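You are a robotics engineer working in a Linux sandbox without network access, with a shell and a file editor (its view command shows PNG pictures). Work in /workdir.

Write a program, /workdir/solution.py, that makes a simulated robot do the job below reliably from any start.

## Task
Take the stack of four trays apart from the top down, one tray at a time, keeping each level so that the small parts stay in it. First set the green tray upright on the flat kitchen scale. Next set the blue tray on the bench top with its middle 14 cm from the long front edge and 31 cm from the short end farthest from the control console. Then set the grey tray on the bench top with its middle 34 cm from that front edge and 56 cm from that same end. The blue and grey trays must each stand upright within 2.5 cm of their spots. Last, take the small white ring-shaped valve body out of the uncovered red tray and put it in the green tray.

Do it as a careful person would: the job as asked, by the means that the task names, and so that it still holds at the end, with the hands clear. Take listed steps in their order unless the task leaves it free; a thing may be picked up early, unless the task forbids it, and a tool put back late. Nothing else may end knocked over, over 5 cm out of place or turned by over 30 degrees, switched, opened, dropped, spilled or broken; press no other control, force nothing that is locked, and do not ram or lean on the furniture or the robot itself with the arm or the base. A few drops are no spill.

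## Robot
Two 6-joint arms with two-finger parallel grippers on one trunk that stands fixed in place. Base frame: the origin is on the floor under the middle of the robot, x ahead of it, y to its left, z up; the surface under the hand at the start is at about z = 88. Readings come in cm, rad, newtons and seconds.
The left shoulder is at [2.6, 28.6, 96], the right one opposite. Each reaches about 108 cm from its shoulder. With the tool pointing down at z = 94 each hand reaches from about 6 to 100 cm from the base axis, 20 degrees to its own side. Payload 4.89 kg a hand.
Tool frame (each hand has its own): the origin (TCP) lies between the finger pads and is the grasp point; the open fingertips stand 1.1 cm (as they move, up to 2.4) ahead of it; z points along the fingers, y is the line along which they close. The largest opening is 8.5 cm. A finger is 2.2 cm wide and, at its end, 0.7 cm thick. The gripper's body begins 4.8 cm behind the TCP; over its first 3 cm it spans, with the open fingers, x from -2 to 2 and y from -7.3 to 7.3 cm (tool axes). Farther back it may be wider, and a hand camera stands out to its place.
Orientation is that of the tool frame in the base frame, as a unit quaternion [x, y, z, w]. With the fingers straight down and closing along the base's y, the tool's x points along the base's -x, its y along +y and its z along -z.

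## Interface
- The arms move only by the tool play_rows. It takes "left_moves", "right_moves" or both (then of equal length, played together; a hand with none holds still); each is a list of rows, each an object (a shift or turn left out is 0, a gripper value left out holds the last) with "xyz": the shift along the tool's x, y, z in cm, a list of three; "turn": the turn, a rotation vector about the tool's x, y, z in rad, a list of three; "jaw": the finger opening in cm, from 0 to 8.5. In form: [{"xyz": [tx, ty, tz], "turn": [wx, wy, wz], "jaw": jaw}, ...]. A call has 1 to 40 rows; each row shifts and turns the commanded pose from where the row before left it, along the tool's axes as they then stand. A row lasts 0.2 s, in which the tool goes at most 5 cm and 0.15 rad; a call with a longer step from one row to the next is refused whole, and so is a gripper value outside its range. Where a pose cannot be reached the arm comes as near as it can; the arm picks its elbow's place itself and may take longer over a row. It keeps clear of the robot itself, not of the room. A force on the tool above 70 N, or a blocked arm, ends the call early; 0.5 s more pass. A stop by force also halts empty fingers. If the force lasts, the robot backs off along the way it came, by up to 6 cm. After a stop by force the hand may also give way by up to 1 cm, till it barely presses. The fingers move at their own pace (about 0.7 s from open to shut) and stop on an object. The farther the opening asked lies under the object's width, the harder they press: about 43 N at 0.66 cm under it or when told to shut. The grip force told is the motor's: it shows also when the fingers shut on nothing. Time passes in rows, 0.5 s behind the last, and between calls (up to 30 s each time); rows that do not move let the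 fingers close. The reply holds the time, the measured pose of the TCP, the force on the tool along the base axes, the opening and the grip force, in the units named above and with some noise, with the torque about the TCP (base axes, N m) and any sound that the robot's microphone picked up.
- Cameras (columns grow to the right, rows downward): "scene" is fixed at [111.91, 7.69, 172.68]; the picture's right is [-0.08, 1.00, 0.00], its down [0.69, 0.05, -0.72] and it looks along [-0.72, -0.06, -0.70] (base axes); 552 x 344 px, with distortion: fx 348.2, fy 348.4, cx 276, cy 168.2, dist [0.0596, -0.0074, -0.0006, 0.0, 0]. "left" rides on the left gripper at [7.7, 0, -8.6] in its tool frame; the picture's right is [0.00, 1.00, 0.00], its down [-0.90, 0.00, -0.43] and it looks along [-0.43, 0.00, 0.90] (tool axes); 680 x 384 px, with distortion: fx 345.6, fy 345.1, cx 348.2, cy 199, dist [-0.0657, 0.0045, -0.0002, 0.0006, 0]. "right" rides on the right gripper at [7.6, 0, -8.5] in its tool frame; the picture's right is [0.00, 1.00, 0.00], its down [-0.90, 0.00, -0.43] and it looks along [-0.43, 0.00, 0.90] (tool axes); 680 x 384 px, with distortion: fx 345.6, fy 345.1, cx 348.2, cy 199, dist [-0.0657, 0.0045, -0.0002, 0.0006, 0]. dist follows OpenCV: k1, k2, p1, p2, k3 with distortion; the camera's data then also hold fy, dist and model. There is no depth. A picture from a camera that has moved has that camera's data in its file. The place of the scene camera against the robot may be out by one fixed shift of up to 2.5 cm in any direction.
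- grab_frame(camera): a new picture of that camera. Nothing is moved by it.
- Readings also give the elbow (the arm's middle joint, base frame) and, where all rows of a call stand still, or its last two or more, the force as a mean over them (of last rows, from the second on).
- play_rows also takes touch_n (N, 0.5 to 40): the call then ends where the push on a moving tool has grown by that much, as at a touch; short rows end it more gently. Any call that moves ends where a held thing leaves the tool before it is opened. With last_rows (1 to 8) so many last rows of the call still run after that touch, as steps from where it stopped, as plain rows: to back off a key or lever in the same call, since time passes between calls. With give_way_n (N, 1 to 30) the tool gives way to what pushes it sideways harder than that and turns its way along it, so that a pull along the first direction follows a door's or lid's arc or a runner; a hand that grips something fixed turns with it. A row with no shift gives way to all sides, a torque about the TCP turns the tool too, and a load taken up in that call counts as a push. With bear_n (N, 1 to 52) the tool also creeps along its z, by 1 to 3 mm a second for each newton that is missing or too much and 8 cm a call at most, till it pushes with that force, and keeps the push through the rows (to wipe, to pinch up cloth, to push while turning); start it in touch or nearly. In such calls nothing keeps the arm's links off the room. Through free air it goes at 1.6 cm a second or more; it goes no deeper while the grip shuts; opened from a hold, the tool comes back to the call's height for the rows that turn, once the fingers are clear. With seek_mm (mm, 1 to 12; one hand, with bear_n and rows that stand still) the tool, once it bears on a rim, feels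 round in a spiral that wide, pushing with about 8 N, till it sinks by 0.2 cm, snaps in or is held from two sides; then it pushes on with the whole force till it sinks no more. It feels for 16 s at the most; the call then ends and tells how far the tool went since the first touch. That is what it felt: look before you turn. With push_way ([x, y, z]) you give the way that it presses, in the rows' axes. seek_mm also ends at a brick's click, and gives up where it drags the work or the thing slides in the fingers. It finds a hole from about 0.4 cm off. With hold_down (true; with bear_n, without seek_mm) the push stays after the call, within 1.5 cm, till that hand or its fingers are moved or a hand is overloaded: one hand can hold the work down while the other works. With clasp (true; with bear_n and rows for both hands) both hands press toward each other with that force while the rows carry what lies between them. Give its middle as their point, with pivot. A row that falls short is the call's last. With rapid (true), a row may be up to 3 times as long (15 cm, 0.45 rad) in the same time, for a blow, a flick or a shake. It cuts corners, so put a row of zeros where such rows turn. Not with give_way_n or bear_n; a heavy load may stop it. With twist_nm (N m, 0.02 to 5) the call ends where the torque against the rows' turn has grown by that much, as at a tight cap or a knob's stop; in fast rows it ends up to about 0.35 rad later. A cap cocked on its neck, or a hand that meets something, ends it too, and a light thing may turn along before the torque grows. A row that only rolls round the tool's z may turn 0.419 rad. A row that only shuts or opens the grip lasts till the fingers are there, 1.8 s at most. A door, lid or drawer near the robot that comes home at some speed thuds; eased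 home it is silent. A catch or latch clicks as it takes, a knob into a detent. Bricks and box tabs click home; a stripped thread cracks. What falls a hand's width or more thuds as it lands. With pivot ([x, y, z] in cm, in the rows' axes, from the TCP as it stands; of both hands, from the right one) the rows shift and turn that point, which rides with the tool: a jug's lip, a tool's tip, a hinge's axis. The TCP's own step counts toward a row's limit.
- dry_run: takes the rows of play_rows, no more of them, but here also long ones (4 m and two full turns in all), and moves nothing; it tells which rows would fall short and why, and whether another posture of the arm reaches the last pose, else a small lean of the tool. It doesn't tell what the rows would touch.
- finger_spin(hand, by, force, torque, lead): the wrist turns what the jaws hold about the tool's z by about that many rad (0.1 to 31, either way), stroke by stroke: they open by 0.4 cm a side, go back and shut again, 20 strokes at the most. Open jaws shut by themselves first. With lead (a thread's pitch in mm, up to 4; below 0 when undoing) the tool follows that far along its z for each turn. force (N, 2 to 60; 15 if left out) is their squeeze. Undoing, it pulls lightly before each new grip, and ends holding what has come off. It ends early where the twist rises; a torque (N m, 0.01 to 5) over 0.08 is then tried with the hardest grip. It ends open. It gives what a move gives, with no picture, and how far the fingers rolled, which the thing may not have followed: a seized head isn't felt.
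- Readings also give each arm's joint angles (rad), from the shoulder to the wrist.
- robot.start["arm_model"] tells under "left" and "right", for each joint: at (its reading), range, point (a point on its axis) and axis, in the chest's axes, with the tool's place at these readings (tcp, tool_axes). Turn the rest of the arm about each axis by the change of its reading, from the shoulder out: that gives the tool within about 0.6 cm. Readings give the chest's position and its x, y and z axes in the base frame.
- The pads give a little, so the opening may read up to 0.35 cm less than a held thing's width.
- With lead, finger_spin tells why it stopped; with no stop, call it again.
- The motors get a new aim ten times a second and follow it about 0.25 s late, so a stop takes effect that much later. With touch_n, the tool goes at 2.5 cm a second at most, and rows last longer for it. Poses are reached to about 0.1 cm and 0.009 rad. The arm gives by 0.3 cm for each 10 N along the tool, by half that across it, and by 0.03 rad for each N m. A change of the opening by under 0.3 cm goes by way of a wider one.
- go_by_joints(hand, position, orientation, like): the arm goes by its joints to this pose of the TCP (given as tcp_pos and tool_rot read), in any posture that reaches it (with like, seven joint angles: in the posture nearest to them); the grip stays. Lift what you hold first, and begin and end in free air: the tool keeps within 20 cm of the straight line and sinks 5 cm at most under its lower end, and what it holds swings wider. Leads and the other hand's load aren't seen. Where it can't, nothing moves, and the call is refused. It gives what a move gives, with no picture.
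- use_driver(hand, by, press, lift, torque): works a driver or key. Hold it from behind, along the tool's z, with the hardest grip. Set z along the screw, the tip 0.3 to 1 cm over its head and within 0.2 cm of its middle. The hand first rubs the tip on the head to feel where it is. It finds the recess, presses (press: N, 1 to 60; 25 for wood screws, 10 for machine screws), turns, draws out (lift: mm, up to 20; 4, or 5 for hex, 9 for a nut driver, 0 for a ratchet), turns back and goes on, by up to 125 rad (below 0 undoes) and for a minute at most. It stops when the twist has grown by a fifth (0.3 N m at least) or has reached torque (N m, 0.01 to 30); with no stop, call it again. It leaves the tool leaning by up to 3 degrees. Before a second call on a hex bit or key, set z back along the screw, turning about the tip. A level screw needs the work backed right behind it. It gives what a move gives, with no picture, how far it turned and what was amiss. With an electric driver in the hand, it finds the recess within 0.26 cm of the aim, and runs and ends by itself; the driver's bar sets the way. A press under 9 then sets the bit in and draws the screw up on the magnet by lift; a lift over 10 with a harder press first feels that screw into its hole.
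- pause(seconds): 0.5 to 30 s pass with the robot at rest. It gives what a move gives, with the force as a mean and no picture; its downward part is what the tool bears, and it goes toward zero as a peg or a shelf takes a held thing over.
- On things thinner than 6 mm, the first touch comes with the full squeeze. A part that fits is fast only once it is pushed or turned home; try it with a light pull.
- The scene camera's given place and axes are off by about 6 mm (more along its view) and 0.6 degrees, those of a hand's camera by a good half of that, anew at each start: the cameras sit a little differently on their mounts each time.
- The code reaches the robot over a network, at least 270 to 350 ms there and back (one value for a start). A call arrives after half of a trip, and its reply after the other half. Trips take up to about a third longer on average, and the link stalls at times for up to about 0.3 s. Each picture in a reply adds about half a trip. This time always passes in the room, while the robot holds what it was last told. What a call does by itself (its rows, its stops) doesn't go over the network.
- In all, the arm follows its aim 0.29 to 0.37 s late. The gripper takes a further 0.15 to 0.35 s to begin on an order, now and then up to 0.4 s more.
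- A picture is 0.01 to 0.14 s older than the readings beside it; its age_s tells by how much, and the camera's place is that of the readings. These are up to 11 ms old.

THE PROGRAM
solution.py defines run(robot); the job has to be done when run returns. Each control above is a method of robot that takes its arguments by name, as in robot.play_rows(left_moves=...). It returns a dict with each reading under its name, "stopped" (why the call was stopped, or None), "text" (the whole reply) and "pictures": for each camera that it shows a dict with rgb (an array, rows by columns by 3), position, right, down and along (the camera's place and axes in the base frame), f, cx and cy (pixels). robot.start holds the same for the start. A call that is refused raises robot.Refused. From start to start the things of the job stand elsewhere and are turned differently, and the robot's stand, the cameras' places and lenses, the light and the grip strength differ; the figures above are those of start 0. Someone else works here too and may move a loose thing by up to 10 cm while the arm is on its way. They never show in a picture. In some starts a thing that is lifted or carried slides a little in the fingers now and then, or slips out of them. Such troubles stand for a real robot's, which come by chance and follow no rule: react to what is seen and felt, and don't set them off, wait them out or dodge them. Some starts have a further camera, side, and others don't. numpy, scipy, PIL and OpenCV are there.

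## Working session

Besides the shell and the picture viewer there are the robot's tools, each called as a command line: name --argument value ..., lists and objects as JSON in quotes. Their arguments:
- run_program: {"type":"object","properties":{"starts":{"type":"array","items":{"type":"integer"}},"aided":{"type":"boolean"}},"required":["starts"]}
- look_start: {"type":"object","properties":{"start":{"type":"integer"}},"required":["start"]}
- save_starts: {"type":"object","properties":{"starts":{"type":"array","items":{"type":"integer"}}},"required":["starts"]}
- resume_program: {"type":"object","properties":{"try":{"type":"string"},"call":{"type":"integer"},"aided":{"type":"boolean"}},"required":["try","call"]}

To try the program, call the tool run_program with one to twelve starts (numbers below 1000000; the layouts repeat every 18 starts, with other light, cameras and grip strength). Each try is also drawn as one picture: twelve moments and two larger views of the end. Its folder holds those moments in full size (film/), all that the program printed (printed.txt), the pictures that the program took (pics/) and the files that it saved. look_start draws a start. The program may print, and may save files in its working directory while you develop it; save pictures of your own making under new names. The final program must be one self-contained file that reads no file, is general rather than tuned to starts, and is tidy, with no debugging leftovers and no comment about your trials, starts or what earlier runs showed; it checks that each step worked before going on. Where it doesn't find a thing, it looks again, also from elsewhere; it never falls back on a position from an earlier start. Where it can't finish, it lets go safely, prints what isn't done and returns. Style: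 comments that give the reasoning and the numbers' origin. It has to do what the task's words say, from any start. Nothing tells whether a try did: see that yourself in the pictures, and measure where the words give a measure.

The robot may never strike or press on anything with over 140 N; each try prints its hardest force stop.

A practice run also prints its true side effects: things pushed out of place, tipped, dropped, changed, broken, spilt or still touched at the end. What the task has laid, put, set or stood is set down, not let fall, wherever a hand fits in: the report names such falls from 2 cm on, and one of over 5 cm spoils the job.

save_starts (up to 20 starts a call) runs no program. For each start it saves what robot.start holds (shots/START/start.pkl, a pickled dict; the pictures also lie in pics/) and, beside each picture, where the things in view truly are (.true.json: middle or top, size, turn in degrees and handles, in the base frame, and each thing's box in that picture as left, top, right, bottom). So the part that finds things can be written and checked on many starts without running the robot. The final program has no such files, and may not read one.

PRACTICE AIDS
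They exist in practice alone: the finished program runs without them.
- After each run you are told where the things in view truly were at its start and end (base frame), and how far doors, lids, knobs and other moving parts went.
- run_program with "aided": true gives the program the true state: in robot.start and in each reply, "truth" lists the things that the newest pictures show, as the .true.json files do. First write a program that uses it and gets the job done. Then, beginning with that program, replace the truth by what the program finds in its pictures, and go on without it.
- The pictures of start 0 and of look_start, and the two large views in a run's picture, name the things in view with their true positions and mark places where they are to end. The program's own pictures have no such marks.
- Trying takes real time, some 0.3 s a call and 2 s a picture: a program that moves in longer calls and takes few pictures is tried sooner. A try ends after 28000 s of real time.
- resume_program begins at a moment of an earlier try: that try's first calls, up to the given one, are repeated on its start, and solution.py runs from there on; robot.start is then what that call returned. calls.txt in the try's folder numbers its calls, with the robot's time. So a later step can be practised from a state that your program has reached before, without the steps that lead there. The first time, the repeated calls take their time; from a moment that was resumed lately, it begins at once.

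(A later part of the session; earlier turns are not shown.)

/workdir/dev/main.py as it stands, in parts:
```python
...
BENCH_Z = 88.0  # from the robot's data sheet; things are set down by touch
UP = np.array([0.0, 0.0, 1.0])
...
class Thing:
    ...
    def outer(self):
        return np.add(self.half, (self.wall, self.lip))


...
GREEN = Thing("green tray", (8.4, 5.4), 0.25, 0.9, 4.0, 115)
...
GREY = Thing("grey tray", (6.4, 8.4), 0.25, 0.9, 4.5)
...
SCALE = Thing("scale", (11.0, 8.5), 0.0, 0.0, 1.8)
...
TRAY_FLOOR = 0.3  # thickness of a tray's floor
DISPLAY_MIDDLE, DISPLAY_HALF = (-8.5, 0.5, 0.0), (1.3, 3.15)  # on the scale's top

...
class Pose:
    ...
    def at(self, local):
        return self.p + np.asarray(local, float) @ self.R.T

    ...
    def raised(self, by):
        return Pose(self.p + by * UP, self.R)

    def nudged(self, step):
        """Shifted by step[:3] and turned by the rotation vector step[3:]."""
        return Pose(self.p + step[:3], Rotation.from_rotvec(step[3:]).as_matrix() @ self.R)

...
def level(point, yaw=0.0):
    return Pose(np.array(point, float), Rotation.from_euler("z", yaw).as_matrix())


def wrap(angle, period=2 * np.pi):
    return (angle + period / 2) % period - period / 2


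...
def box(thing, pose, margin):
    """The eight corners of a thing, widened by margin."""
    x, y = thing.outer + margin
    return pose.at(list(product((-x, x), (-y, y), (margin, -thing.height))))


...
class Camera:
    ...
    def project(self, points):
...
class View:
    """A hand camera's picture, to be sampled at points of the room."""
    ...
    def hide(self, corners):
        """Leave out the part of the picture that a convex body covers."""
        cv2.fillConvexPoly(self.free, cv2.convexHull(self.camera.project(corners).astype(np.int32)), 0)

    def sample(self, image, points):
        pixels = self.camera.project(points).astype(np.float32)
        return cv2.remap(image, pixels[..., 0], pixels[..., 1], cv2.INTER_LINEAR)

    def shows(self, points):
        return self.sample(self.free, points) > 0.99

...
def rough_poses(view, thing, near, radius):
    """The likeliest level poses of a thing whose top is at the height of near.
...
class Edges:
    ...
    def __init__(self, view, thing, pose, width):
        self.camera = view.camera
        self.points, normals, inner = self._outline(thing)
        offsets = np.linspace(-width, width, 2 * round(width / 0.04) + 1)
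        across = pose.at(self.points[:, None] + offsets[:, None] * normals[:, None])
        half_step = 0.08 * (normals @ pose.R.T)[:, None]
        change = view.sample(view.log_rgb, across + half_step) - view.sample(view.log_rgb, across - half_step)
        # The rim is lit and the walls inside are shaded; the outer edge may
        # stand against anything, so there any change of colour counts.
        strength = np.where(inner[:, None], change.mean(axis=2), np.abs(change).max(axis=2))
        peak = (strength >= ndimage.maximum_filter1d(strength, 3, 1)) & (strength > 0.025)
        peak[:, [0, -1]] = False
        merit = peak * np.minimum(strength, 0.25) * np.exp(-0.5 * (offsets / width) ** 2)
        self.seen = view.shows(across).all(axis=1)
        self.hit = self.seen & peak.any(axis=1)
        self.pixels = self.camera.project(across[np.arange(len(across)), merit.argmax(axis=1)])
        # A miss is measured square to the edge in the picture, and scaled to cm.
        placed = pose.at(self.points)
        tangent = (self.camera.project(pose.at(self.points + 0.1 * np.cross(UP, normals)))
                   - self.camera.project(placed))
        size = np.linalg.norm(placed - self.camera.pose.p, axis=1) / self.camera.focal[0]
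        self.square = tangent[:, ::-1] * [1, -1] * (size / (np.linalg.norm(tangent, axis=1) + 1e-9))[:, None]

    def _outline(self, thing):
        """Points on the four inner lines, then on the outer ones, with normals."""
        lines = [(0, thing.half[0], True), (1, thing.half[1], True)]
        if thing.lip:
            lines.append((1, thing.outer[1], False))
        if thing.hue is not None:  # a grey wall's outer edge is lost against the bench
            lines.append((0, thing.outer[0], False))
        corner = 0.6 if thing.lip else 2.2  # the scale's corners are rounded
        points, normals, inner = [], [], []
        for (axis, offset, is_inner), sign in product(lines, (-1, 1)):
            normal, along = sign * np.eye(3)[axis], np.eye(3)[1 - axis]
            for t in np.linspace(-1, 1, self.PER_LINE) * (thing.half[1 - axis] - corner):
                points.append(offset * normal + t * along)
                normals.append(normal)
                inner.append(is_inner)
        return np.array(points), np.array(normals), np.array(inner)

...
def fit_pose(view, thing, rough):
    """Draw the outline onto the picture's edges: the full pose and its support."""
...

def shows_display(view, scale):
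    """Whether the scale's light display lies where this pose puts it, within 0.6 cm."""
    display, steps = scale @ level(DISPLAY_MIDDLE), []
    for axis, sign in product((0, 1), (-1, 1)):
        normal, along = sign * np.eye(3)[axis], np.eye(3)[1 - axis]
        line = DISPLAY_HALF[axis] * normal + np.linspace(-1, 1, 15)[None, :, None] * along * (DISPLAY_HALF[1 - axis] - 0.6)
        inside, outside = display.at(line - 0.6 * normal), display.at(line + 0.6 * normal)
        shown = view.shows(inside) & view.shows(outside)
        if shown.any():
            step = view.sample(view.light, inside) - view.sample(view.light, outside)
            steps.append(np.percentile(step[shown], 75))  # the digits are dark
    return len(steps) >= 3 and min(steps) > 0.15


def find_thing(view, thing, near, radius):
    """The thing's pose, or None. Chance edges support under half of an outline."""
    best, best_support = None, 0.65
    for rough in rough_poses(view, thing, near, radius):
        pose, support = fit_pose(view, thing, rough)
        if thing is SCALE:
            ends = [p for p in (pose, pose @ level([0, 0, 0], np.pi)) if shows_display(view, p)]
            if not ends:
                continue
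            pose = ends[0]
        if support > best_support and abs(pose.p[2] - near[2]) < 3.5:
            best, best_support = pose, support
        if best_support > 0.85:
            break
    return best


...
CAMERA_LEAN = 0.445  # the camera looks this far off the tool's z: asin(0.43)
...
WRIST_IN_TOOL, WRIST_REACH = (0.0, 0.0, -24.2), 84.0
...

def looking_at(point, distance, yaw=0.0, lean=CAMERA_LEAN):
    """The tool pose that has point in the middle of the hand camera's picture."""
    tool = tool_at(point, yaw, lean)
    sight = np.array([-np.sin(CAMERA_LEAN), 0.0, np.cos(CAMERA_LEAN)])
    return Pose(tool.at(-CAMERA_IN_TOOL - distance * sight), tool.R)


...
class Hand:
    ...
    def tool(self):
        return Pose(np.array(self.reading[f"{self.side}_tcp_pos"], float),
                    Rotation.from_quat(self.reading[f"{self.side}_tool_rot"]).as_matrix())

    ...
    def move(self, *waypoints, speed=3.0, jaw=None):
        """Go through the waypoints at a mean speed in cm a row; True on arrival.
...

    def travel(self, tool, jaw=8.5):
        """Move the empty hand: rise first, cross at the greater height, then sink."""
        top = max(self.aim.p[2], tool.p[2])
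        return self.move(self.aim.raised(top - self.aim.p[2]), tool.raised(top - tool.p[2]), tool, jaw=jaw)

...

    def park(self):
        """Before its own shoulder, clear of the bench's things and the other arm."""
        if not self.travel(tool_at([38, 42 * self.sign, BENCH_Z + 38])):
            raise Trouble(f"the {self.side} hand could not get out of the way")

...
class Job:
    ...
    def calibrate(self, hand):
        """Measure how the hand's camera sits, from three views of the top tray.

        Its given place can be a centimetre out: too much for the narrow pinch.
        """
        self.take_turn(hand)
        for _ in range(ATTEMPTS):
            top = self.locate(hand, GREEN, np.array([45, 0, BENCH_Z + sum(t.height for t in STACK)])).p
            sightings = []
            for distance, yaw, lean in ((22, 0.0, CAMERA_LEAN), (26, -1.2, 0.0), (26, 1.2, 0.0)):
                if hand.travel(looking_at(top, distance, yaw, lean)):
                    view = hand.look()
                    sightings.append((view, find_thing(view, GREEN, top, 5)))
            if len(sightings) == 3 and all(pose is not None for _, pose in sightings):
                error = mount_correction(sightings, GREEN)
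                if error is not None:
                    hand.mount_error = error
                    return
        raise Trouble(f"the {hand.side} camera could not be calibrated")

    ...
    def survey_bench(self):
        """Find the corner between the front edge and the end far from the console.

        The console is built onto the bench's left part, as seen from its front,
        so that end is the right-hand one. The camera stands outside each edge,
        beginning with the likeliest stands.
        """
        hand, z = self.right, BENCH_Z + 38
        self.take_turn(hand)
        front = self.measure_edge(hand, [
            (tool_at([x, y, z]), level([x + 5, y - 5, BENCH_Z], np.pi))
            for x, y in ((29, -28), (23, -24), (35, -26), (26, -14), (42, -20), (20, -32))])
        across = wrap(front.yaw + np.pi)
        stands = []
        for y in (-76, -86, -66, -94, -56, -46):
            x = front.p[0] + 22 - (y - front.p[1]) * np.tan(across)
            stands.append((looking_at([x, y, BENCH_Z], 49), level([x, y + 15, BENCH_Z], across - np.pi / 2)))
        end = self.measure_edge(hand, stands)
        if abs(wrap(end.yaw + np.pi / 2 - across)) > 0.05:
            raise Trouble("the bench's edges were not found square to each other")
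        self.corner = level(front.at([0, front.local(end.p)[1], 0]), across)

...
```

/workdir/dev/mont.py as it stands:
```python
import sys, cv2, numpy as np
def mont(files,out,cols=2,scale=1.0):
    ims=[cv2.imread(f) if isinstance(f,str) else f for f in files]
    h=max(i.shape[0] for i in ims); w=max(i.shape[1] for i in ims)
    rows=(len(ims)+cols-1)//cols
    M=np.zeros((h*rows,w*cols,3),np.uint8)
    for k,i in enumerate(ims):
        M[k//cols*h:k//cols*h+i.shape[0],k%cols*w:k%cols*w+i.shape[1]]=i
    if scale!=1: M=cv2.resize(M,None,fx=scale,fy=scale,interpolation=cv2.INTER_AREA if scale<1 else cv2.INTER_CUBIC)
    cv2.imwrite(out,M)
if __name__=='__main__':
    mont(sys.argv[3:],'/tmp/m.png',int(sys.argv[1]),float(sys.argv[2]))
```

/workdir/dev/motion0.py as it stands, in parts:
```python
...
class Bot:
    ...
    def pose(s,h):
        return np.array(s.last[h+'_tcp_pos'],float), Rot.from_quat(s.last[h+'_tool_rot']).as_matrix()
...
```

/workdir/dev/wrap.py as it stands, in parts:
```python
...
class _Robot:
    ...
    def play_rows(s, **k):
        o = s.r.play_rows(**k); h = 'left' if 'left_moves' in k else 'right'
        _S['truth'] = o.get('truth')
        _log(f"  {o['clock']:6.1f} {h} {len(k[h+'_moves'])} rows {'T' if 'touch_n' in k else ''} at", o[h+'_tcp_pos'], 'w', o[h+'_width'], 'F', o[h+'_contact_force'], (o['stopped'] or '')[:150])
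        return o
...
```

run_program --starts '[11]' --aided true

```text
start 11: the program ran to its end; ended at 9 s after 5 calls; force stops 0; side effects: none; picture: runs/009_start11/film.png
truly, at the start (base frame, cm): passed tray middle [47.0, 6.8, 103.5], turned 0.0 degrees; kitchen scale pan top [71.8, 45.8, 89.8], turned -90.0 degrees; housing tray middle [47.0, 6.8, 99.2], turned 0.0 degrees; bench top top [55.0, 35.0, 88.0], turned -90.0 degrees; sample tray middle [47.0, 6.8, 94.7], turned -90.0 degrees; connector housing middle [49.8, 11.6, 98.1], turned -27.0 degrees; connector housing middle [44.0, 11.6, 98.1], turned -2.0 degrees; kitchen scale tare button middle [61.4, 40.3, 89.9], slid to -0.0 (shut 0.0, open 0.2); connector housing middle [44.0, 1.6, 98.1], turned -9.0 degrees; valve body middle [51.0, 9.8, 94.0], turned -56.0 degrees; connector housing middle [49.8, 1.6, 98.1], turned 3.0 degrees; valve body middle [51.0, 3.8, 94.0], turned -39.0 degrees; kitchen scale middle [70.0, 45.8, 88.9], turned -90.0 degrees; scrap tray middle [47.0, 6.8, 90.2], turned 0.0 degrees; sealing screw middle [81.7, 63.0, 113.8], turned to 0.0 degrees (shut 0.0, open 1980.0)
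truly, at the end (base frame, cm): passed tray middle [47.0, 6.8, 103.5], turned 0.0 degrees; kitchen scale pan top [71.8, 45.8, 89.8], turned -90.0 degrees; housing tray middle [47.0, 6.8, 99.2], turned 0.0 degrees; bench top top [55.0, 35.0, 88.0], turned -90.0 degrees; sample tray middle [47.0, 6.8, 94.7], turned -90.0 degrees; connector housing middle [49.8, 11.6, 98.1], turned -27.0 degrees; connector housing middle [44.0, 11.6, 98.1], turned -2.0 degrees; valve body middle [51.0, 3.8, 94.0], turned -39.0 degrees; valve body middle [51.0, 9.8, 94.0], turned -56.0 degrees; scrap tray middle [47.0, 6.8, 90.2], turned 0.0 degrees; kitchen scale tare button middle [61.4, 40.3, 89.9], slid to -0.0 (shut 0.0, open 0.2)
truly, parts that move: kitchen scale tare button slides from 0 (shut) to 2 (open) mm: -0 at the start, -0 to -0 on the way, -0 at the end; sealing screw turns from 0 (shut) to 1980 (open) degrees: 0 at the start, 0 to 0 on the way, 0 at the end
True [ 42.51   6.75 126.07] [0.   0.07 0.  ] [0.688, 0.342, 0.0, 0.843, 1.127, 1.527, 0.686]
[ 50.34   6.75 116.32] 84.57784202681015
{'stopped': None, 'text': 'every row is in reach', 'every row is in reach': '', 'pictures': {}}
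False clock: 8.3
left_tcp_pos: [37.94, 42.01, 126.06]
left_tool_rot: [0.0, 1.0, 0.0, 0.0]
left_contact_force: [-0.2, -1.1, 0.4]
left_moment: [0.02, -0.05, -0.01]
left_width: 8.52
left_grip_force: 0.0
left_joint angles: [-0.433, -0.414, 0.0, 1.583, 1.169, 1.571, -0.433]
left_elbow: [-9.55, 34.24, 134.84]
right_tcp_pos: [48.69, 6.67, 125.86]
right_tool_rot: [0.0, 0.983, 0.002, -0.181]
right_contact_force: [0.7, 0.1, 0.4]
right_moment: [-0.01, -0.02, -0.02]
right_width: 8.54
right_grip_force: 0.1
right_joint angles: [0.567, 0.789, 0.0, 0.072, 0.552, 1.374, 0.538]
right_elbow: [31.22, -25.3, 126.15]
right hand out of reach, approached as far as the arm can: row 5 (row 5: joint 3 at its end (1 is at the shoulder); short by 1.8 cm and 0.087 rad)
right joints allow a turn about the tool's z of: [2.443, -3.491]
chest position: [-0.01, -0.01, 95.99]
chest axes: [[1.0, 0.0001, 0.0003], [-0.0001, 1.0, 0.0001], [-0.0003, -0.0001, 1.0]]
{'stopped': None, 'text': 'right hand would fall short: row 1 (row 1: joint 3 at its end (1 is at the shoulder); short by 24.0 cm and 0.087 rad; no clear posture reaches the last pose from here)', 'right hand would fall short': 'row 1 (row 1: joint 3 at its end (1 is at the shoulder); short by 24.0 cm and 0.087 rad; no clear posture reaches the last pose from here)', 'pictures': {}}
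```

```bash
cd /workdir; cat > dev/vw.py <<'EOF'
import sys,pickle,numpy as np,cv2
sys.path.insert(0,'/workdir/dev')
from main import *
import mont
np.set_printoptions(precision=2,suppress=True,linewidth=200)
def load(run,n):
    d=pickle.load(open(f'/workdir/runs/{run}/v{n:02d}.pkl','rb'))
    v=View(d['pic'],d['mount']); v.free=d['free'].astype(np.float32); v.d=d
    t=d['truth']; v.truth=t if isinstance(t,list) or t is None else t['things']
    v.tool=Pose(*d['tool'])
    return v
def img(v,mask=True):
    im=cv2.cvtColor(np.asarray(v.d['pic']['rgb'],np.uint8),cv2.COLOR_RGB2BGR).copy()
    if mask:
        c,_=cv2.findContours((v.free<0.5).astype(np.uint8),cv2.RETR_LIST,cv2.CHAIN_APPROX_SIMPLE); cv2.drawContours(im,c,-1,(0,255,255),1)
    return im
def draw(im,v,pose,half,col=(0,0,255)):
    p=v.camera.project(pose.at([(-half[0],-half[1],0),(half[0],-half[1],0),(half[0],half[1],0),(-half[0],half[1],0)]))
    cv2.polylines(im,[(p*16).astype(np.int32)],True,col,1,cv2.LINE_AA,4)
def show(ims,cols=2,scale=1): mont.mont(ims,'/tmp/m.png',cols,scale)
if __name__=='__main__':
    ims=[]
    for a in sys.argv[3:]:
        r,ns=a.split(':')
        for n in ns.split(','):
            im=img(load(r,int(n))); cv2.putText(im,f'{r}:{n}',(5,15),0,0.5,(0,0,255),1); ims.append(im)
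    show(ims,int(sys.argv[1]),float(sys.argv[2]))
EOF
python3 - <<'EOF'
import sys; sys.path.insert(0,'/workdir/dev')
from vw import *
ims=[]
for n in (19,25,26,27):
    v=load('008_start0',n); sc=level([64.44,33.98,89.6])
    if n<26: v.hide(box(GREEN,level([66.8,34,96.1]),0.3))
    im=img(v); draw(im,v,sc@level(DISPLAY_MIDDLE),DISPLAY_HALF); draw(im,v,sc,SCALE.half); ims.append(im)
show(ims)
EOF
```

```text
(no output)
```

View /tmp/m.png

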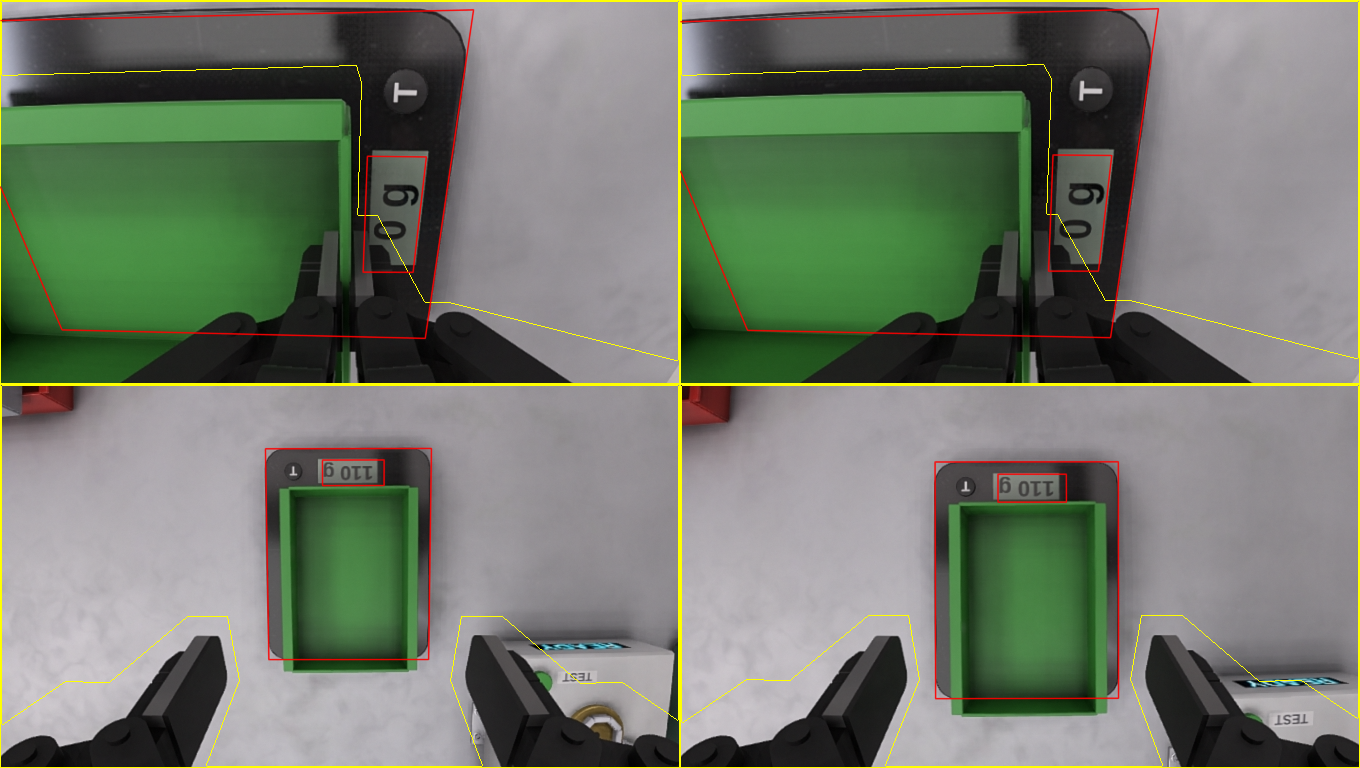

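```bash
cd /workdir; python3 - <<'EOF'
s=open('dev/main.py').read()
def rep(a,b,n=1):
    global s
    assert s.count(a)==n,(s.count(a),a)
    s=s.replace(a,b)
rep("(-8.5, 0.5, 0.0), (1.3, 3.15)","(-8.5, 0.0, 0.0), (1.2, 3.1)")
a=s.index("def shows_display("); b=s.index("def find_thing(")
s=s[:a]+'''def shows_display(view, scale):
    """Whether the scale's light display lies where this pose puts it, within 0.6 cm.

    One of its long sides and one of its short sides must be in view.
    """
    display, steps = scale @ level(DISPLAY_MIDDLE), ([], [])
    for axis, sign in product((0, 1), (-1, 1)):
        normal, along = sign * np.eye(3)[axis], np.eye(3)[1 - axis]
        spread = np.linspace(-1, 1, 15).reshape(1, -1, 1) * (DISPLAY_HALF[1 - axis] - 0.6)
        side = DISPLAY_HALF[axis] * normal + spread * along
        inside, outside = display.at(side - 0.6 * normal), display.at(side + 0.6 * normal)
        shown = view.shows(inside) & view.shows(outside)
        if shown.sum() >= 5:
            step = view.sample(view.light, inside) - view.sample(view.light, outside)
            steps[axis].append(np.percentile(step[shown], 75))  # the digits are dark
    return all(found and min(found) > 0.1 for found in steps)


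'''+s[b:]
a=s.index("    def travel(self"); b=s.index("    def park(self")
s=s[:a]+'''    def within_reach(self, tool, pivot):
        """The tool pose, swung about pivot till the wrist is near enough to the arm's foot."""
        axis = np.cross(pivot - self.foot, UP)
        axis /= np.linalg.norm(axis)
        for angle in np.arange(0, 0.8, 0.04):
            swung = level(pivot).nudged(np.r_[0, 0, 0, angle * axis]) @ level(-pivot) @ tool
            if np.linalg.norm(swung.at(WRIST_IN_TOOL) - self.foot) < WRIST_REACH:
                break
        return swung

    def travel(self, tool):
        """Move the empty hand: rise first, cross at the greater height, then sink."""
        top = max(self.aim.p[2], tool.p[2])
        above = [pose.raised(top - pose.p[2]) for pose in (self.aim, tool)]
        return self.move(*(self.within_reach(pose, pose.p) for pose in above), tool, jaw=8.5)

    def aim_camera(self, point, distance, yaw=0.0, lean=CAMERA_LEAN):
        """Centre the picture on a point; by default from as nearly above as the arm can."""
        return self.travel(self.within_reach(looking_at(point, distance, yaw, lean), point))

'''+s[b:]
rep("if hand.travel(looking_at(top, distance, yaw, lean)):","if hand.aim_camera(top, distance, yaw, lean):")
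rep("def looking_at(point, distance, yaw=0.0, lean=CAMERA_LEAN):","def looking_at(point, distance, yaw, lean):")
rep('''            stands.append((looking_at([x, y, BENCH_Z], 49), level([x, y + 15, BENCH_Z], across - np.pi / 2)))
''','''            below = np.array([x, y, BENCH_Z])
            stands.append((hand.within_reach(looking_at(below, 49, 0.0, CAMERA_LEAN), below),
                           level([x, y + 15, BENCH_Z], across - np.pi / 2)))
''')
open('dev/main.py','w').write(s)
w=open('dev/wrap.py').read()
w=w.replace("(o['stopped'] or '')[:150])","(o['stopped'] or '')[:60], *[l[:160] for l in o['text'].split('\\n') if 'out of reach' in l or 'sound' in l or 'heard' in l])")
open('dev/wrap.py','w').write(w)
EOF
cat dev/main.py dev/wrap.py > solution.py; python3 -c "import solution"
```

```text
(no output)
```

run_program --starts '[0,11]' --aided true

```text
start 0: the program ran to its end; ended at 313 s after 114 calls; force stops 0; side effects: none; picture: runs/010_start0/film.png
truly, at the start (base frame, cm): passed tray middle [41.5, -5.0, 103.5], turned 0.0 degrees; kitchen scale pan top [66.3, 34.0, 89.8], turned -90.0 degrees; housing tray middle [41.5, -5.0, 99.2], turned 0.0 degrees; bench top top [55.0, 30.0, 88.0], turned -90.0 degrees; sample tray middle [41.5, -5.0, 94.7], turned -90.0 degrees; connector housing middle [44.3, -0.2, 98.1], turned -27.0 degrees; connector housing middle [38.5, -0.2, 98.1], turned -2.0 degrees; valve body middle [45.5, -2.0, 94.0], turned -56.0 degrees; connector housing middle [38.5, -10.2, 98.1], turned -9.0 degrees; kitchen scale tare button middle [55.9, 28.5, 89.9], slid to -0.0 (shut 0.0, open 0.2); connector housing middle [44.3, -10.2, 98.1], turned 3.0 degrees; valve body middle [45.5, -8.0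, 94.0], turned -39.0 degrees; scrap tray middle [41.5, -5.0, 90.2], turned 0.0 degrees; kitchen scale middle [64.5, 34.0, 88.9], turned -90.0 degrees
truly, at the end (base frame, cm): passed tray middle [67.0, 33.9, 91.8], turned 0.0 degrees; kitchen scale pan top [66.3, 34.0, 89.8], turned -90.0 degrees; housing tray middle [47.1, -35.3, 90.2], turned 0.0 degrees; bench top top [55.0, 30.0, 88.0], turned -90.0 degrees; sample tray middle [67.1, -10.1, 90.2], turned -90.0 degrees; valve body middle [66.8, 33.8, 91.2], turned -90.0 degrees; connector housing middle [44.0, -40.5, 89.1], turned -9.0 degrees; connector housing middle [44.1, -35.5, 89.1], turned 7.0 degrees; connector housing middle [49.8, -40.5, 89.1], turned 3.0 degrees; connector housing middle [44.1, -30.5, 89.1], turned -2.0 degrees; connector housing middle [49.8, -35.5, 89.1], turned -15.0 degrees; connector housing middle [49.8, -30.5, 89.1], turned -27.0 degrees; kitchen scale tare button middle [55.9, 28.5, 89.9], slid to -0.0 (shut 0.0, open 0.2)
truly, parts that move: kitchen scale tare button slides from 0 (shut) to 2 (open) mm: -0 at the start, -0 to -0 on the way, -0 at the end; sealing screw turns from 0 (shut) to 1980 (open) degrees: 0 at the start, 0 to 0 on the way, 0 at the end; seal test button slides from 0 (shut) to 4 (open) mm: -0 at the start, -0 to -0 on the way, -0 at the end; right press button slides from 0 (shut) to 4 (open) mm: -0 at the start, -0 to -0 on the way, -0 at the end
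Done: the three trays stand in their places and the valve body is in the green tray.

start 11: the program ran to its end; ended at 233 s after 88 calls; force stops 0; side effects: none; picture: runs/010_start11/film.png
truly, at the start (base frame, cm): passed tray middle [47.0, 6.8, 103.5], turned 0.0 degrees; kitchen scale pan top [71.8, 45.8, 89.8], turned -90.0 degrees; housing tray middle [47.0, 6.8, 99.2], turned 0.0 degrees; bench top top [55.0, 35.0, 88.0], turned -90.0 degrees; sample tray middle [47.0, 6.8, 94.7], turned -90.0 degrees; connector housing middle [49.8, 11.6, 98.1], turned -27.0 degrees; connector housing middle [44.0, 11.6, 98.1], turned -2.0 degrees; kitchen scale tare button middle [61.4, 40.3, 89.9], slid to -0.0 (shut 0.0, open 0.2); connector housing middle [44.0, 1.6, 98.1], turned -9.0 degrees; valve body middle [51.0, 9.8, 94.0], turned -56.0 degrees; connector housing middle [49.8, 1.6, 98.1], turned 3.0 degrees; valve body middle [51.0, 3.8, 94.0], turned -39.0 degrees; kitchen scale middle [70.0, 45.8, 88.9], turned -90.0 degrees; scrap tray middle [47.0, 6.8, 90.2], turned 0.0 degrees; sealing screw middle [81.7, 63.0, 113.8], turned to 0.0 degrees (shut 0.0, open 1980.0)
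truly, at the end (base frame, cm): passed tray middle [72.4, 45.9, 91.8], turned 0.0 degrees; kitchen scale pan top [71.8, 45.8, 89.8], turned -90.0 degrees; housing tray middle [47.2, -30.0, 90.2], turned 1.0 degrees; bench top top [55.0, 35.0, 88.0], turned -90.0 degrees; sample tray middle [47.0, 6.8, 94.7], turned -90.0 degrees; connector housing middle [44.3, -35.2, 89.1], turned -9.0 degrees; connector housing middle [44.2, -30.2, 89.1], turned 8.0 degrees; connector housing middle [50.1, -35.2, 89.1], turned 4.0 degrees; connector housing middle [50.0, -30.2, 89.1], turned -15.0 degrees; connector housing middle [44.2, -25.2, 89.1], turned -1.0 degrees; connector housing middle [50.0, -25.2, 89.1], turned -26.0 degrees; kitchen scale tare button middle [61.4, 40.3, 89.9], slid to -0.0 (shut 0.0, open 0.2)
truly, parts that move: kitchen scale tare button slides from 0 (shut) to 2 (open) mm: -0 at the start, -0 to -0 on the way, -0 at the end; sealing screw turns from 0 (shut) to 1980 (open) degrees: 0 at the start, 0 to 0 on the way, 0 at the end; seal test button slides from 0 (shut) to 4 (open) mm: -0 at the start, -0 to -0 on the way, -0 at the end; right press button slides from 0 (shut) to 4 (open) mm: -0 at the start, -0 to -0 on the way, -0 at the end; pressure plate slides from 0 (shut) to 52 (open) mm: 0 at the start, 0 to 0 on the way, 0 at the end; sealing pad slides from 0 (shut) to 4 (open) mm: -0 at the start, -0 to -0 on the way, -0 at the end
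Stopped, because the grey tray did not come to stand in its place. Not done: the grey tray to its spot; the valve body into the green tray; the last check of the blue tray to its spot; the last check of the grey tray to its spot.
```

```bash
cd /workdir; sed -n '/PLACE_TRAY right grey/,$p' runs/010_start11/log.txt | cut -c1-260 | head -40; grep -h -E "reach|sound" runs/010_start0/log.txt | cut -c1-250; grep -h -E "FIT|CORN|still|VALVES" runs/010_start0/log.txt | cut -c1-150 | tail -32
```

```text
PLACE_TRAY right grey tray
   187.7 right 16 rows  at [49.08, 5.54, 117.95] w 8.5 F [-1.1, 0.9, -0.3] 
  LOOK 24 right
  FIT 24 grey tray [47.09  6.79 96.75] yaw -89.6 tilt 1.0 sup 0.93 ERR [ 0.09 -0.01 -0.25]
IN_PLACE grey tray
  -> in_place False
   191.2 right 7 rows  at [50.05, 6.85, 107.69] w 8.5 F [-0.8, 0.8, -0.4] 
  LOOK 25 right
  FIT 25 grey tray [46.58  6.81 96.56] yaw -89.1 tilt 2.9 sup 0.00 ERR [-0.42  0.01 -0.44]
  FIT 25 grey tray [46.93  6.4  96.99] yaw -74.9 tilt 9.3 sup 0.29 ERR [-0.07 -0.4  -0.01]
  FIT 25 grey tray [47.72  6.59 97.42] yaw 77.7 tilt 9.3 sup 0.41 ERR [ 0.72 -0.21  0.42]
   195.0 right 7 rows  at [49.56, 6.22, 117.75] w 8.5 F [-0.7, 0.2, 0.1] 
  LOOK 26 right
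  FIT 26 grey tray [47.14  6.78 96.74] yaw -89.8 tilt 0.8 sup 0.91 ERR [ 0.14 -0.02 -0.26]
IN_PLACE grey tray
  -> in_place False
   198.4 right 7 rows  at [50.19, 6.89, 107.65] w 8.5 F [-0.6, 0.5, 0.0] 
  LOOK 27 right
  FIT 27 grey tray [47.28  7.08 96.58] yaw -87.6 tilt 8.6 sup 0.63 ERR [ 0.28  0.28 -0.42]
  FIT 27 grey tray [47.81  6.88 97.07] yaw -79.5 tilt 8.0 sup 0.45 ERR [0.81 0.08 0.07]
  FIT 27 grey tray [47.77  6.7  97.15] yaw 78.1 tilt 8.4 sup 0.40 ERR [ 0.77 -0.1   0.15]
   202.2 right 7 rows  at [49.04, 5.54, 117.77] w 8.5 F [-0.3, 0.7, -0.3] 
  LOOK 28 right
  FIT 28 grey tray [47.44  6.92 97.35] yaw -90.2 tilt 7.5 sup 0.83 ERR [0.44 0.12 0.35]
  FIT 28 grey tray [46.66  7.63 97.61] yaw 72.8 tilt 16.4 sup 0.00 ERR [-0.34  0.83  0.61]
  FIT 28 grey tray [47.41  6.72 96.6 ] yaw -70.2 tilt 9.8 sup 0.00 ERR [ 0.41 -0.08 -0.4 ]
IN_PLACE grey tray
  -> in_place False
   205.8 right 6 rows  at [50.36, 7.01, 108.35] w 8.5 F [0.4, 0.5, 0.3] 
  LOOK 29 right
  FIT 29 grey tray [47.26  7.01 97.51] yaw -90.9 tilt 5.8 sup 0.00 ERR [0.26 0.21 0.51]
  FIT 29 grey tray [47.65  6.99 97.69] yaw -74.6 tilt 9.6 sup 0.34 ERR [0.65 0.19 0.69]
  FIT 29 grey tray [47.61  6.62 97.58] yaw 77.2 tilt 9.3 sup 0.35 ERR [ 0.61 -0.18  0.58]
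   209.5 right 7 rows  at [49.37, 5.74, 118.44] w 8.5 F [1.1, 0.3, 0.2] 
  LOOK 30 right
  FIT 30 grey tray [47.09  6.82 96.74] yaw -89.6 tilt 0.8 sup 0.95 ERR [ 0.09  0.02 -0.26]
IN_PLACE grey tray
  -> in_place False
   212.9 right 7 rows  at [50.09, 6.88, 107.73] w 8.5 F [0.0, 0.5, 0.3] 
  LOOK 31 right
  FIT 10 green tray [ 41.13  -5.21 105.45] yaw 0.2 tilt 0.7 sup 0.94 ERR [-0.37 -0.21 -0.05]
  FIT 11 green tray [ 41.19  -5.18 105.49] yaw 0.1 tilt 0.6 sup 1.00 ERR [-0.31 -0.18 -0.01]
  FIT 12 green tray [ 41.19  -4.78 105.29] yaw 0.1 tilt 0.7 sup 0.89 ERR [-0.31  0.22 -0.21]
  FIT 13 green tray [ 41.45  -5.38 105.25] yaw 0.2 tilt 0.5 sup 0.90 ERR [-0.05 -0.38 -0.25]
  FIT 14 green tray [ 41.44  -5.07 105.26] yaw 0.0 tilt 0.8 sup 0.91 ERR [-0.06 -0.07 -0.24]
  FIT 15 scale [64.45 33.87 89.42] yaw 0.2 tilt 0.6 sup 1.00 ERR [-0.05 -0.13 -0.38]
  FIT 16 scale [64.39 33.94 89.45] yaw 0.1 tilt 0.6 sup 1.00 ERR [-0.11 -0.06 -0.35]
  FIT 17 green tray [ 41.44  -5.08 105.27] yaw 0.1 tilt 0.9 sup 1.00 ERR [-0.06 -0.08 -0.23]
  -> still_there True
  FIT 19 green tray [66.85 33.84 93.52] yaw 0.0 tilt 0.7 sup 0.89 ERR [-0.05 -0.06 -0.28]
  FIT 20 scale [64.38 33.94 89.43] yaw 0.1 tilt 0.7 sup 1.00 ERR [-0.12 -0.06 -0.37]
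  FIT 21 blue tray [ 41.32  -5.1  101.32] yaw 0.2 tilt 0.7 sup 0.97 ERR [-0.18 -0.1  -0.18]
  FIT 22 blue tray [ 41.33  -5.06 101.34] yaw 0.1 tilt 0.3 sup 1.00 ERR [-0.17 -0.06 -0.16]
  FIT 23 blue tray [ 46.89 -35.41  92.31] yaw 0.2 tilt 0.3 sup 0.91 ERR [-0.21 -0.11 -0.19]
  FIT 24 grey tray [41.34 -5.09 96.81] yaw -89.9 tilt 0.6 sup 1.00 ERR [-0.16 -0.09 -0.19]
  FIT 25 grey tray [41.33 -5.08 96.91] yaw -89.9 tilt 0.3 sup 0.98 ERR [-0.17 -0.08 -0.09]
  FIT 26 grey tray [ 66.94 -10.11  92.25] yaw -90.0 tilt 0.7 sup 0.98 ERR [-0.16 -0.01 -0.25]
  FIT 27 green tray [66.88 33.85 93.48] yaw 0.0 tilt 0.9 sup 0.88 ERR [-0.02 -0.05 -0.32]
  VALVES_IN_TRAY 28 []
  FIT 29 red tray [41.43 -5.06 92.18] yaw 0.1 tilt 0.3 sup 0.87 ERR [-0.07 -0.06 -0.32]
  VALVES_IN_TRAY 30 [array([41.44, -5.05, 89.13])]
  VALVES_IN_TRAY 31 [array([41.43, -5.02, 89.13])]
  FIT 32 green tray [66.92 33.89 93.55] yaw 0.0 tilt 1.4 sup 0.99 ERR [ 0.02 -0.01 -0.25]
  -> still_there True
  FIT 33 green tray [66.93 33.86 93.52] yaw 0.0 tilt 0.6 sup 0.97 ERR [-0.07 -0.04 -0.28]
  VALVES_IN_TRAY 34 [array([66.81, 33.72, 90.97])]
  FIT 35 blue tray [ 46.88 -35.39  92.33] yaw 0.2 tilt 0.4 sup 0.94 ERR [-0.22 -0.09 -0.17]
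  FIT 36 grey tray [ 66.91 -10.12  92.26] yaw -90.1 tilt 1.0 sup 0.99 ERR [-0.19 -0.02 -0.24]
  FIT 37 green tray [66.91 33.89 93.52] yaw 0.0 tilt 0.9 sup 0.93 ERR [-0.09 -0.01 -0.28]
  FIT 38 scale [64.41 33.96 89.41] yaw 0.2 tilt 0.8 sup 1.00 ERR [-0.09 -0.04 -0.39]
  FIT 39 green tray [66.91 33.87 93.51] yaw 0.0 tilt 0.7 sup 0.97 ERR [-0.09 -0.03 -0.29]
  VALVES_IN_TRAY 40 [array([66.76, 33.74, 90.96])]
```

View /workdir/runs/010_start0/film.png

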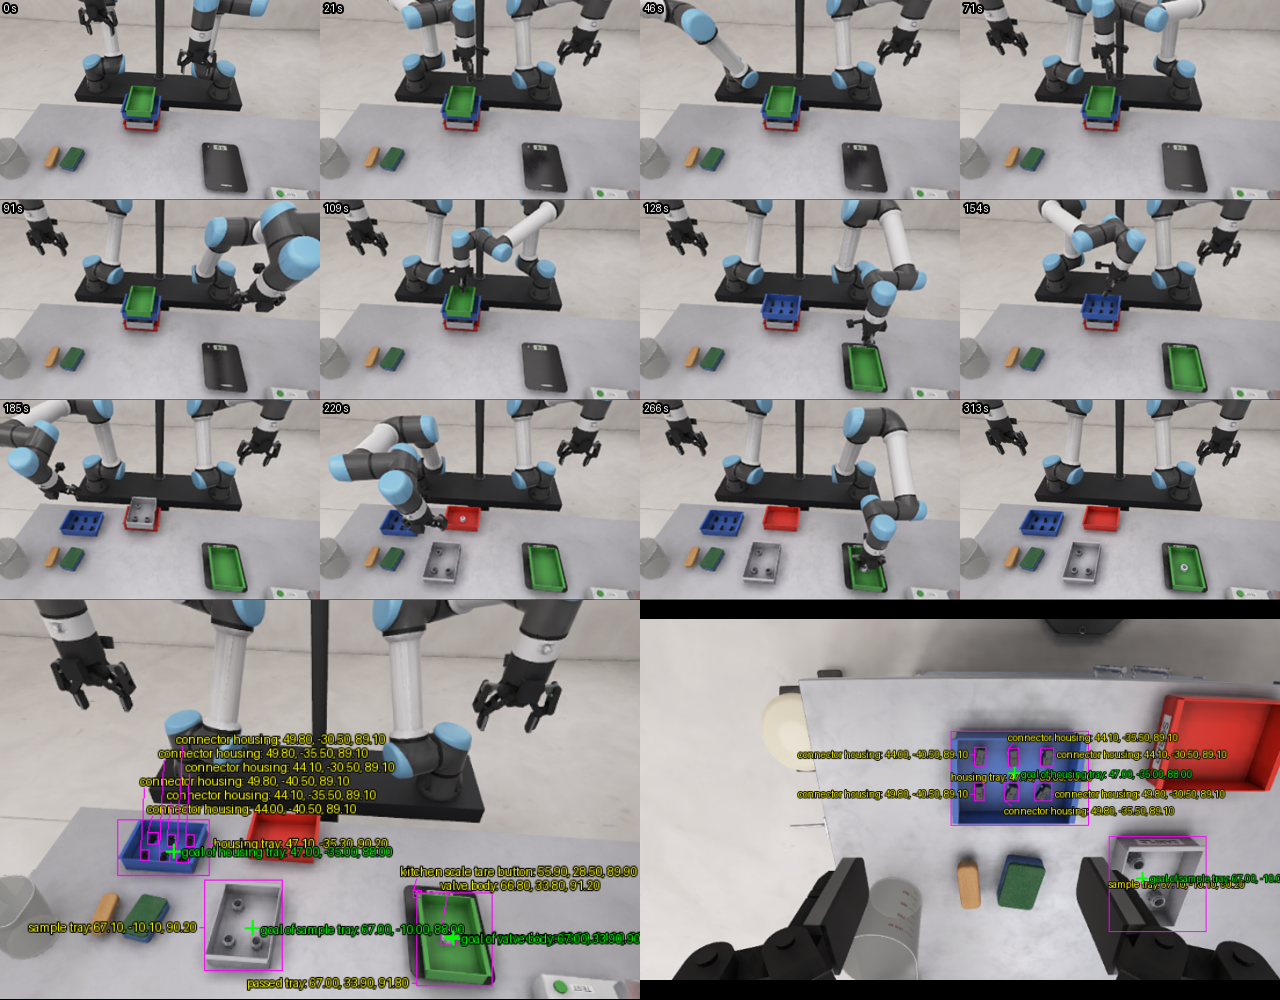

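```bash
cd /workdir; python3 dev/vw.py 2 1 010_start11:24,25,28 010_start0:25
```

```text
(no output)
```

View /tmp/m.png

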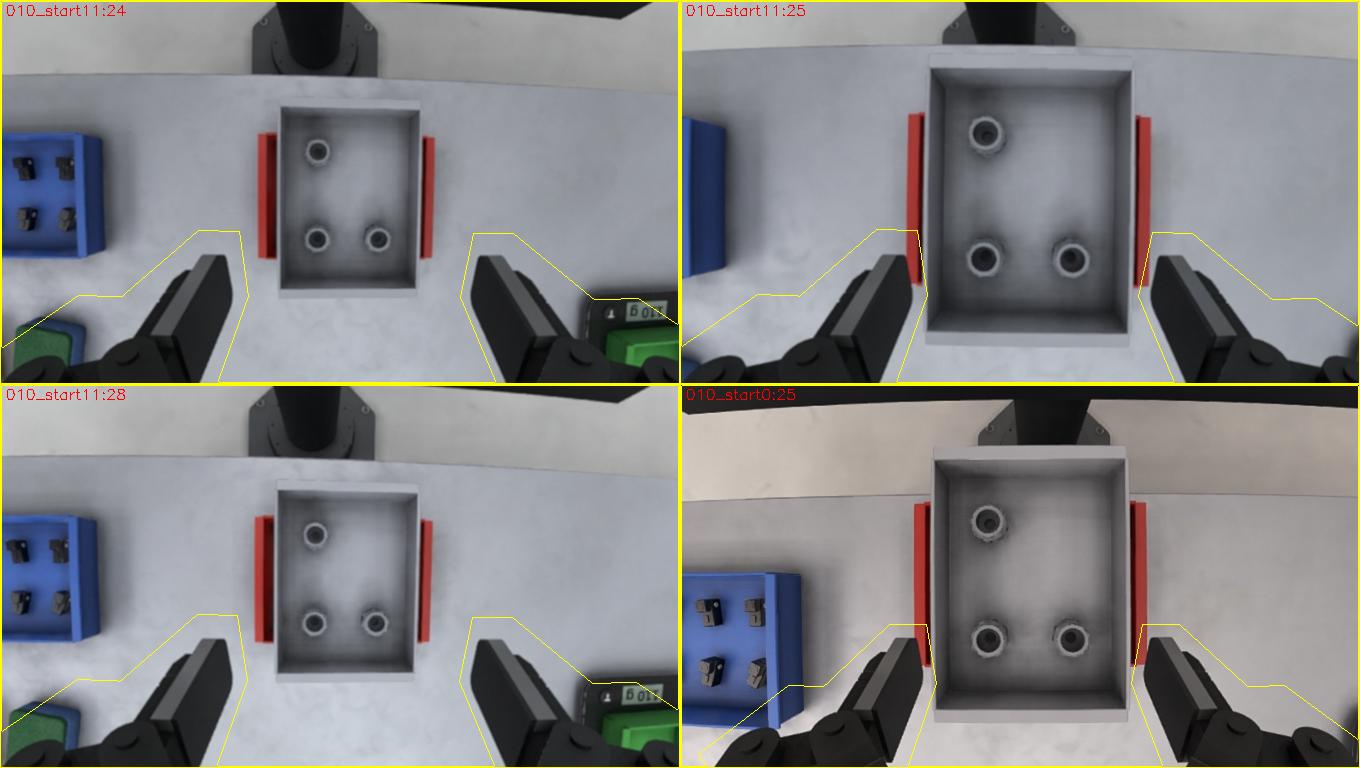

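```bash
cd /workdir; python3 - <<'EOF'
s=open('dev/main.py').read()
def rep(a,b,n=1):
    global s
    assert s.count(a)==n,(s.count(a),a)
    s=s.replace(a,b)
rep('''        self.points, normals, inner = self._outline(thing)
''','''        # A wide search would take a rim's inner edge for its outer one, and the
        # outer edges of a grey tray are lost against the bench.
        self.points, normals, inner = self._outline(thing, thing.hue is not None and width < 0.45)
''')
rep('''    def _outline(self, thing):
        """Points on the four inner lines, then on the outer ones, with normals."""
        lines = [(0, thing.half[0], True), (1, thing.half[1], True)]
        if thing.lip:
            lines.append((1, thing.outer[1], False))
        if thing.hue is not None:  # a grey wall's outer edge is lost against the bench
            lines.append((0, thing.outer[0], False))
''','''    def _outline(self, thing, with_outer):
        """Points on the four inner lines, then on the outer ones, with normals."""
        lines = [(0, thing.half[0], True), (1, thing.half[1], True)]
        if with_outer:
            lines += [(0, thing.outer[0], False), (1, thing.outer[1], False)]
''')
open('dev/main.py','w').write(s)
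EOF
python3 - <<'EOF'
import sys; sys.path.insert(0,'/workdir/dev')
from vw import *
for n in range(24,34):
    v=load('010_start11',n)
    for r in rough_poses(v,GREY,np.array([47,6.8,97.]),12)[:1]:
        p,s=fit_pose(v,GREY,r); print(n,r.p,p.p,np.degrees([p.yaw,p.tilt]),round(s,2))
EOF
cat dev/main.py dev/wrap.py > solution.py; sed -n '/^def mount_correction/,/^def find_bench/p' dev/main.py | head -14
```

```text
24 [47.4  6.8 97. ] [47.11  6.79 96.71] [-89.61   0.63] 1.0
25 [47.4  6.8 97. ] [47.18  6.72 96.83] [-89.65   0.61] 1.0
26 [47.4  6.8 97. ] [47.15  6.8  96.7 ] [-89.64   0.59] 1.0
27 [47.4  6.8 97. ] [47.17  6.71 96.84] [-89.72   0.69] 1.0
28 [47.4  6.8 97. ] [47.13  6.81 96.7 ] [-89.54   0.1 ] 1.0
29 [47.4  6.8 97. ] [47.15  6.71 96.85] [-89.79   0.83] 1.0
30 [47.4  6.8 97. ] [47.11  6.82 96.66] [-89.59   0.57] 1.0
31 [47.4  6.8 97. ] [47.16  6.72 96.84] [-89.69   0.44] 1.0
32 [47.4  6.8 97. ] [47.14  6.82 96.66] [-89.59   0.6 ] 1.0
33 [47.4  6.8 97. ] [47.14  6.68 96.84] [-89.73   0.77] 1.0
def mount_correction(sightings, thing):
    """The camera's mounting error, from (view, pose) pairs of one level thing.

    The error turns with the hand and the thing does not, so one pose fits all
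    views only with the right correction. None if no pose fits them all.
    """
    edges = [Edges(view, thing, pose, 0.2) for view, pose in sightings]
    first = sightings[0][1]

    def misses(x):
        pose = level(first.p + x[:3], first.yaw + x[3])
        return np.concatenate([e.misses(pose, e.camera.mounted(x[4:]))[e.hit] for e in edges])

    def cost(x):
```

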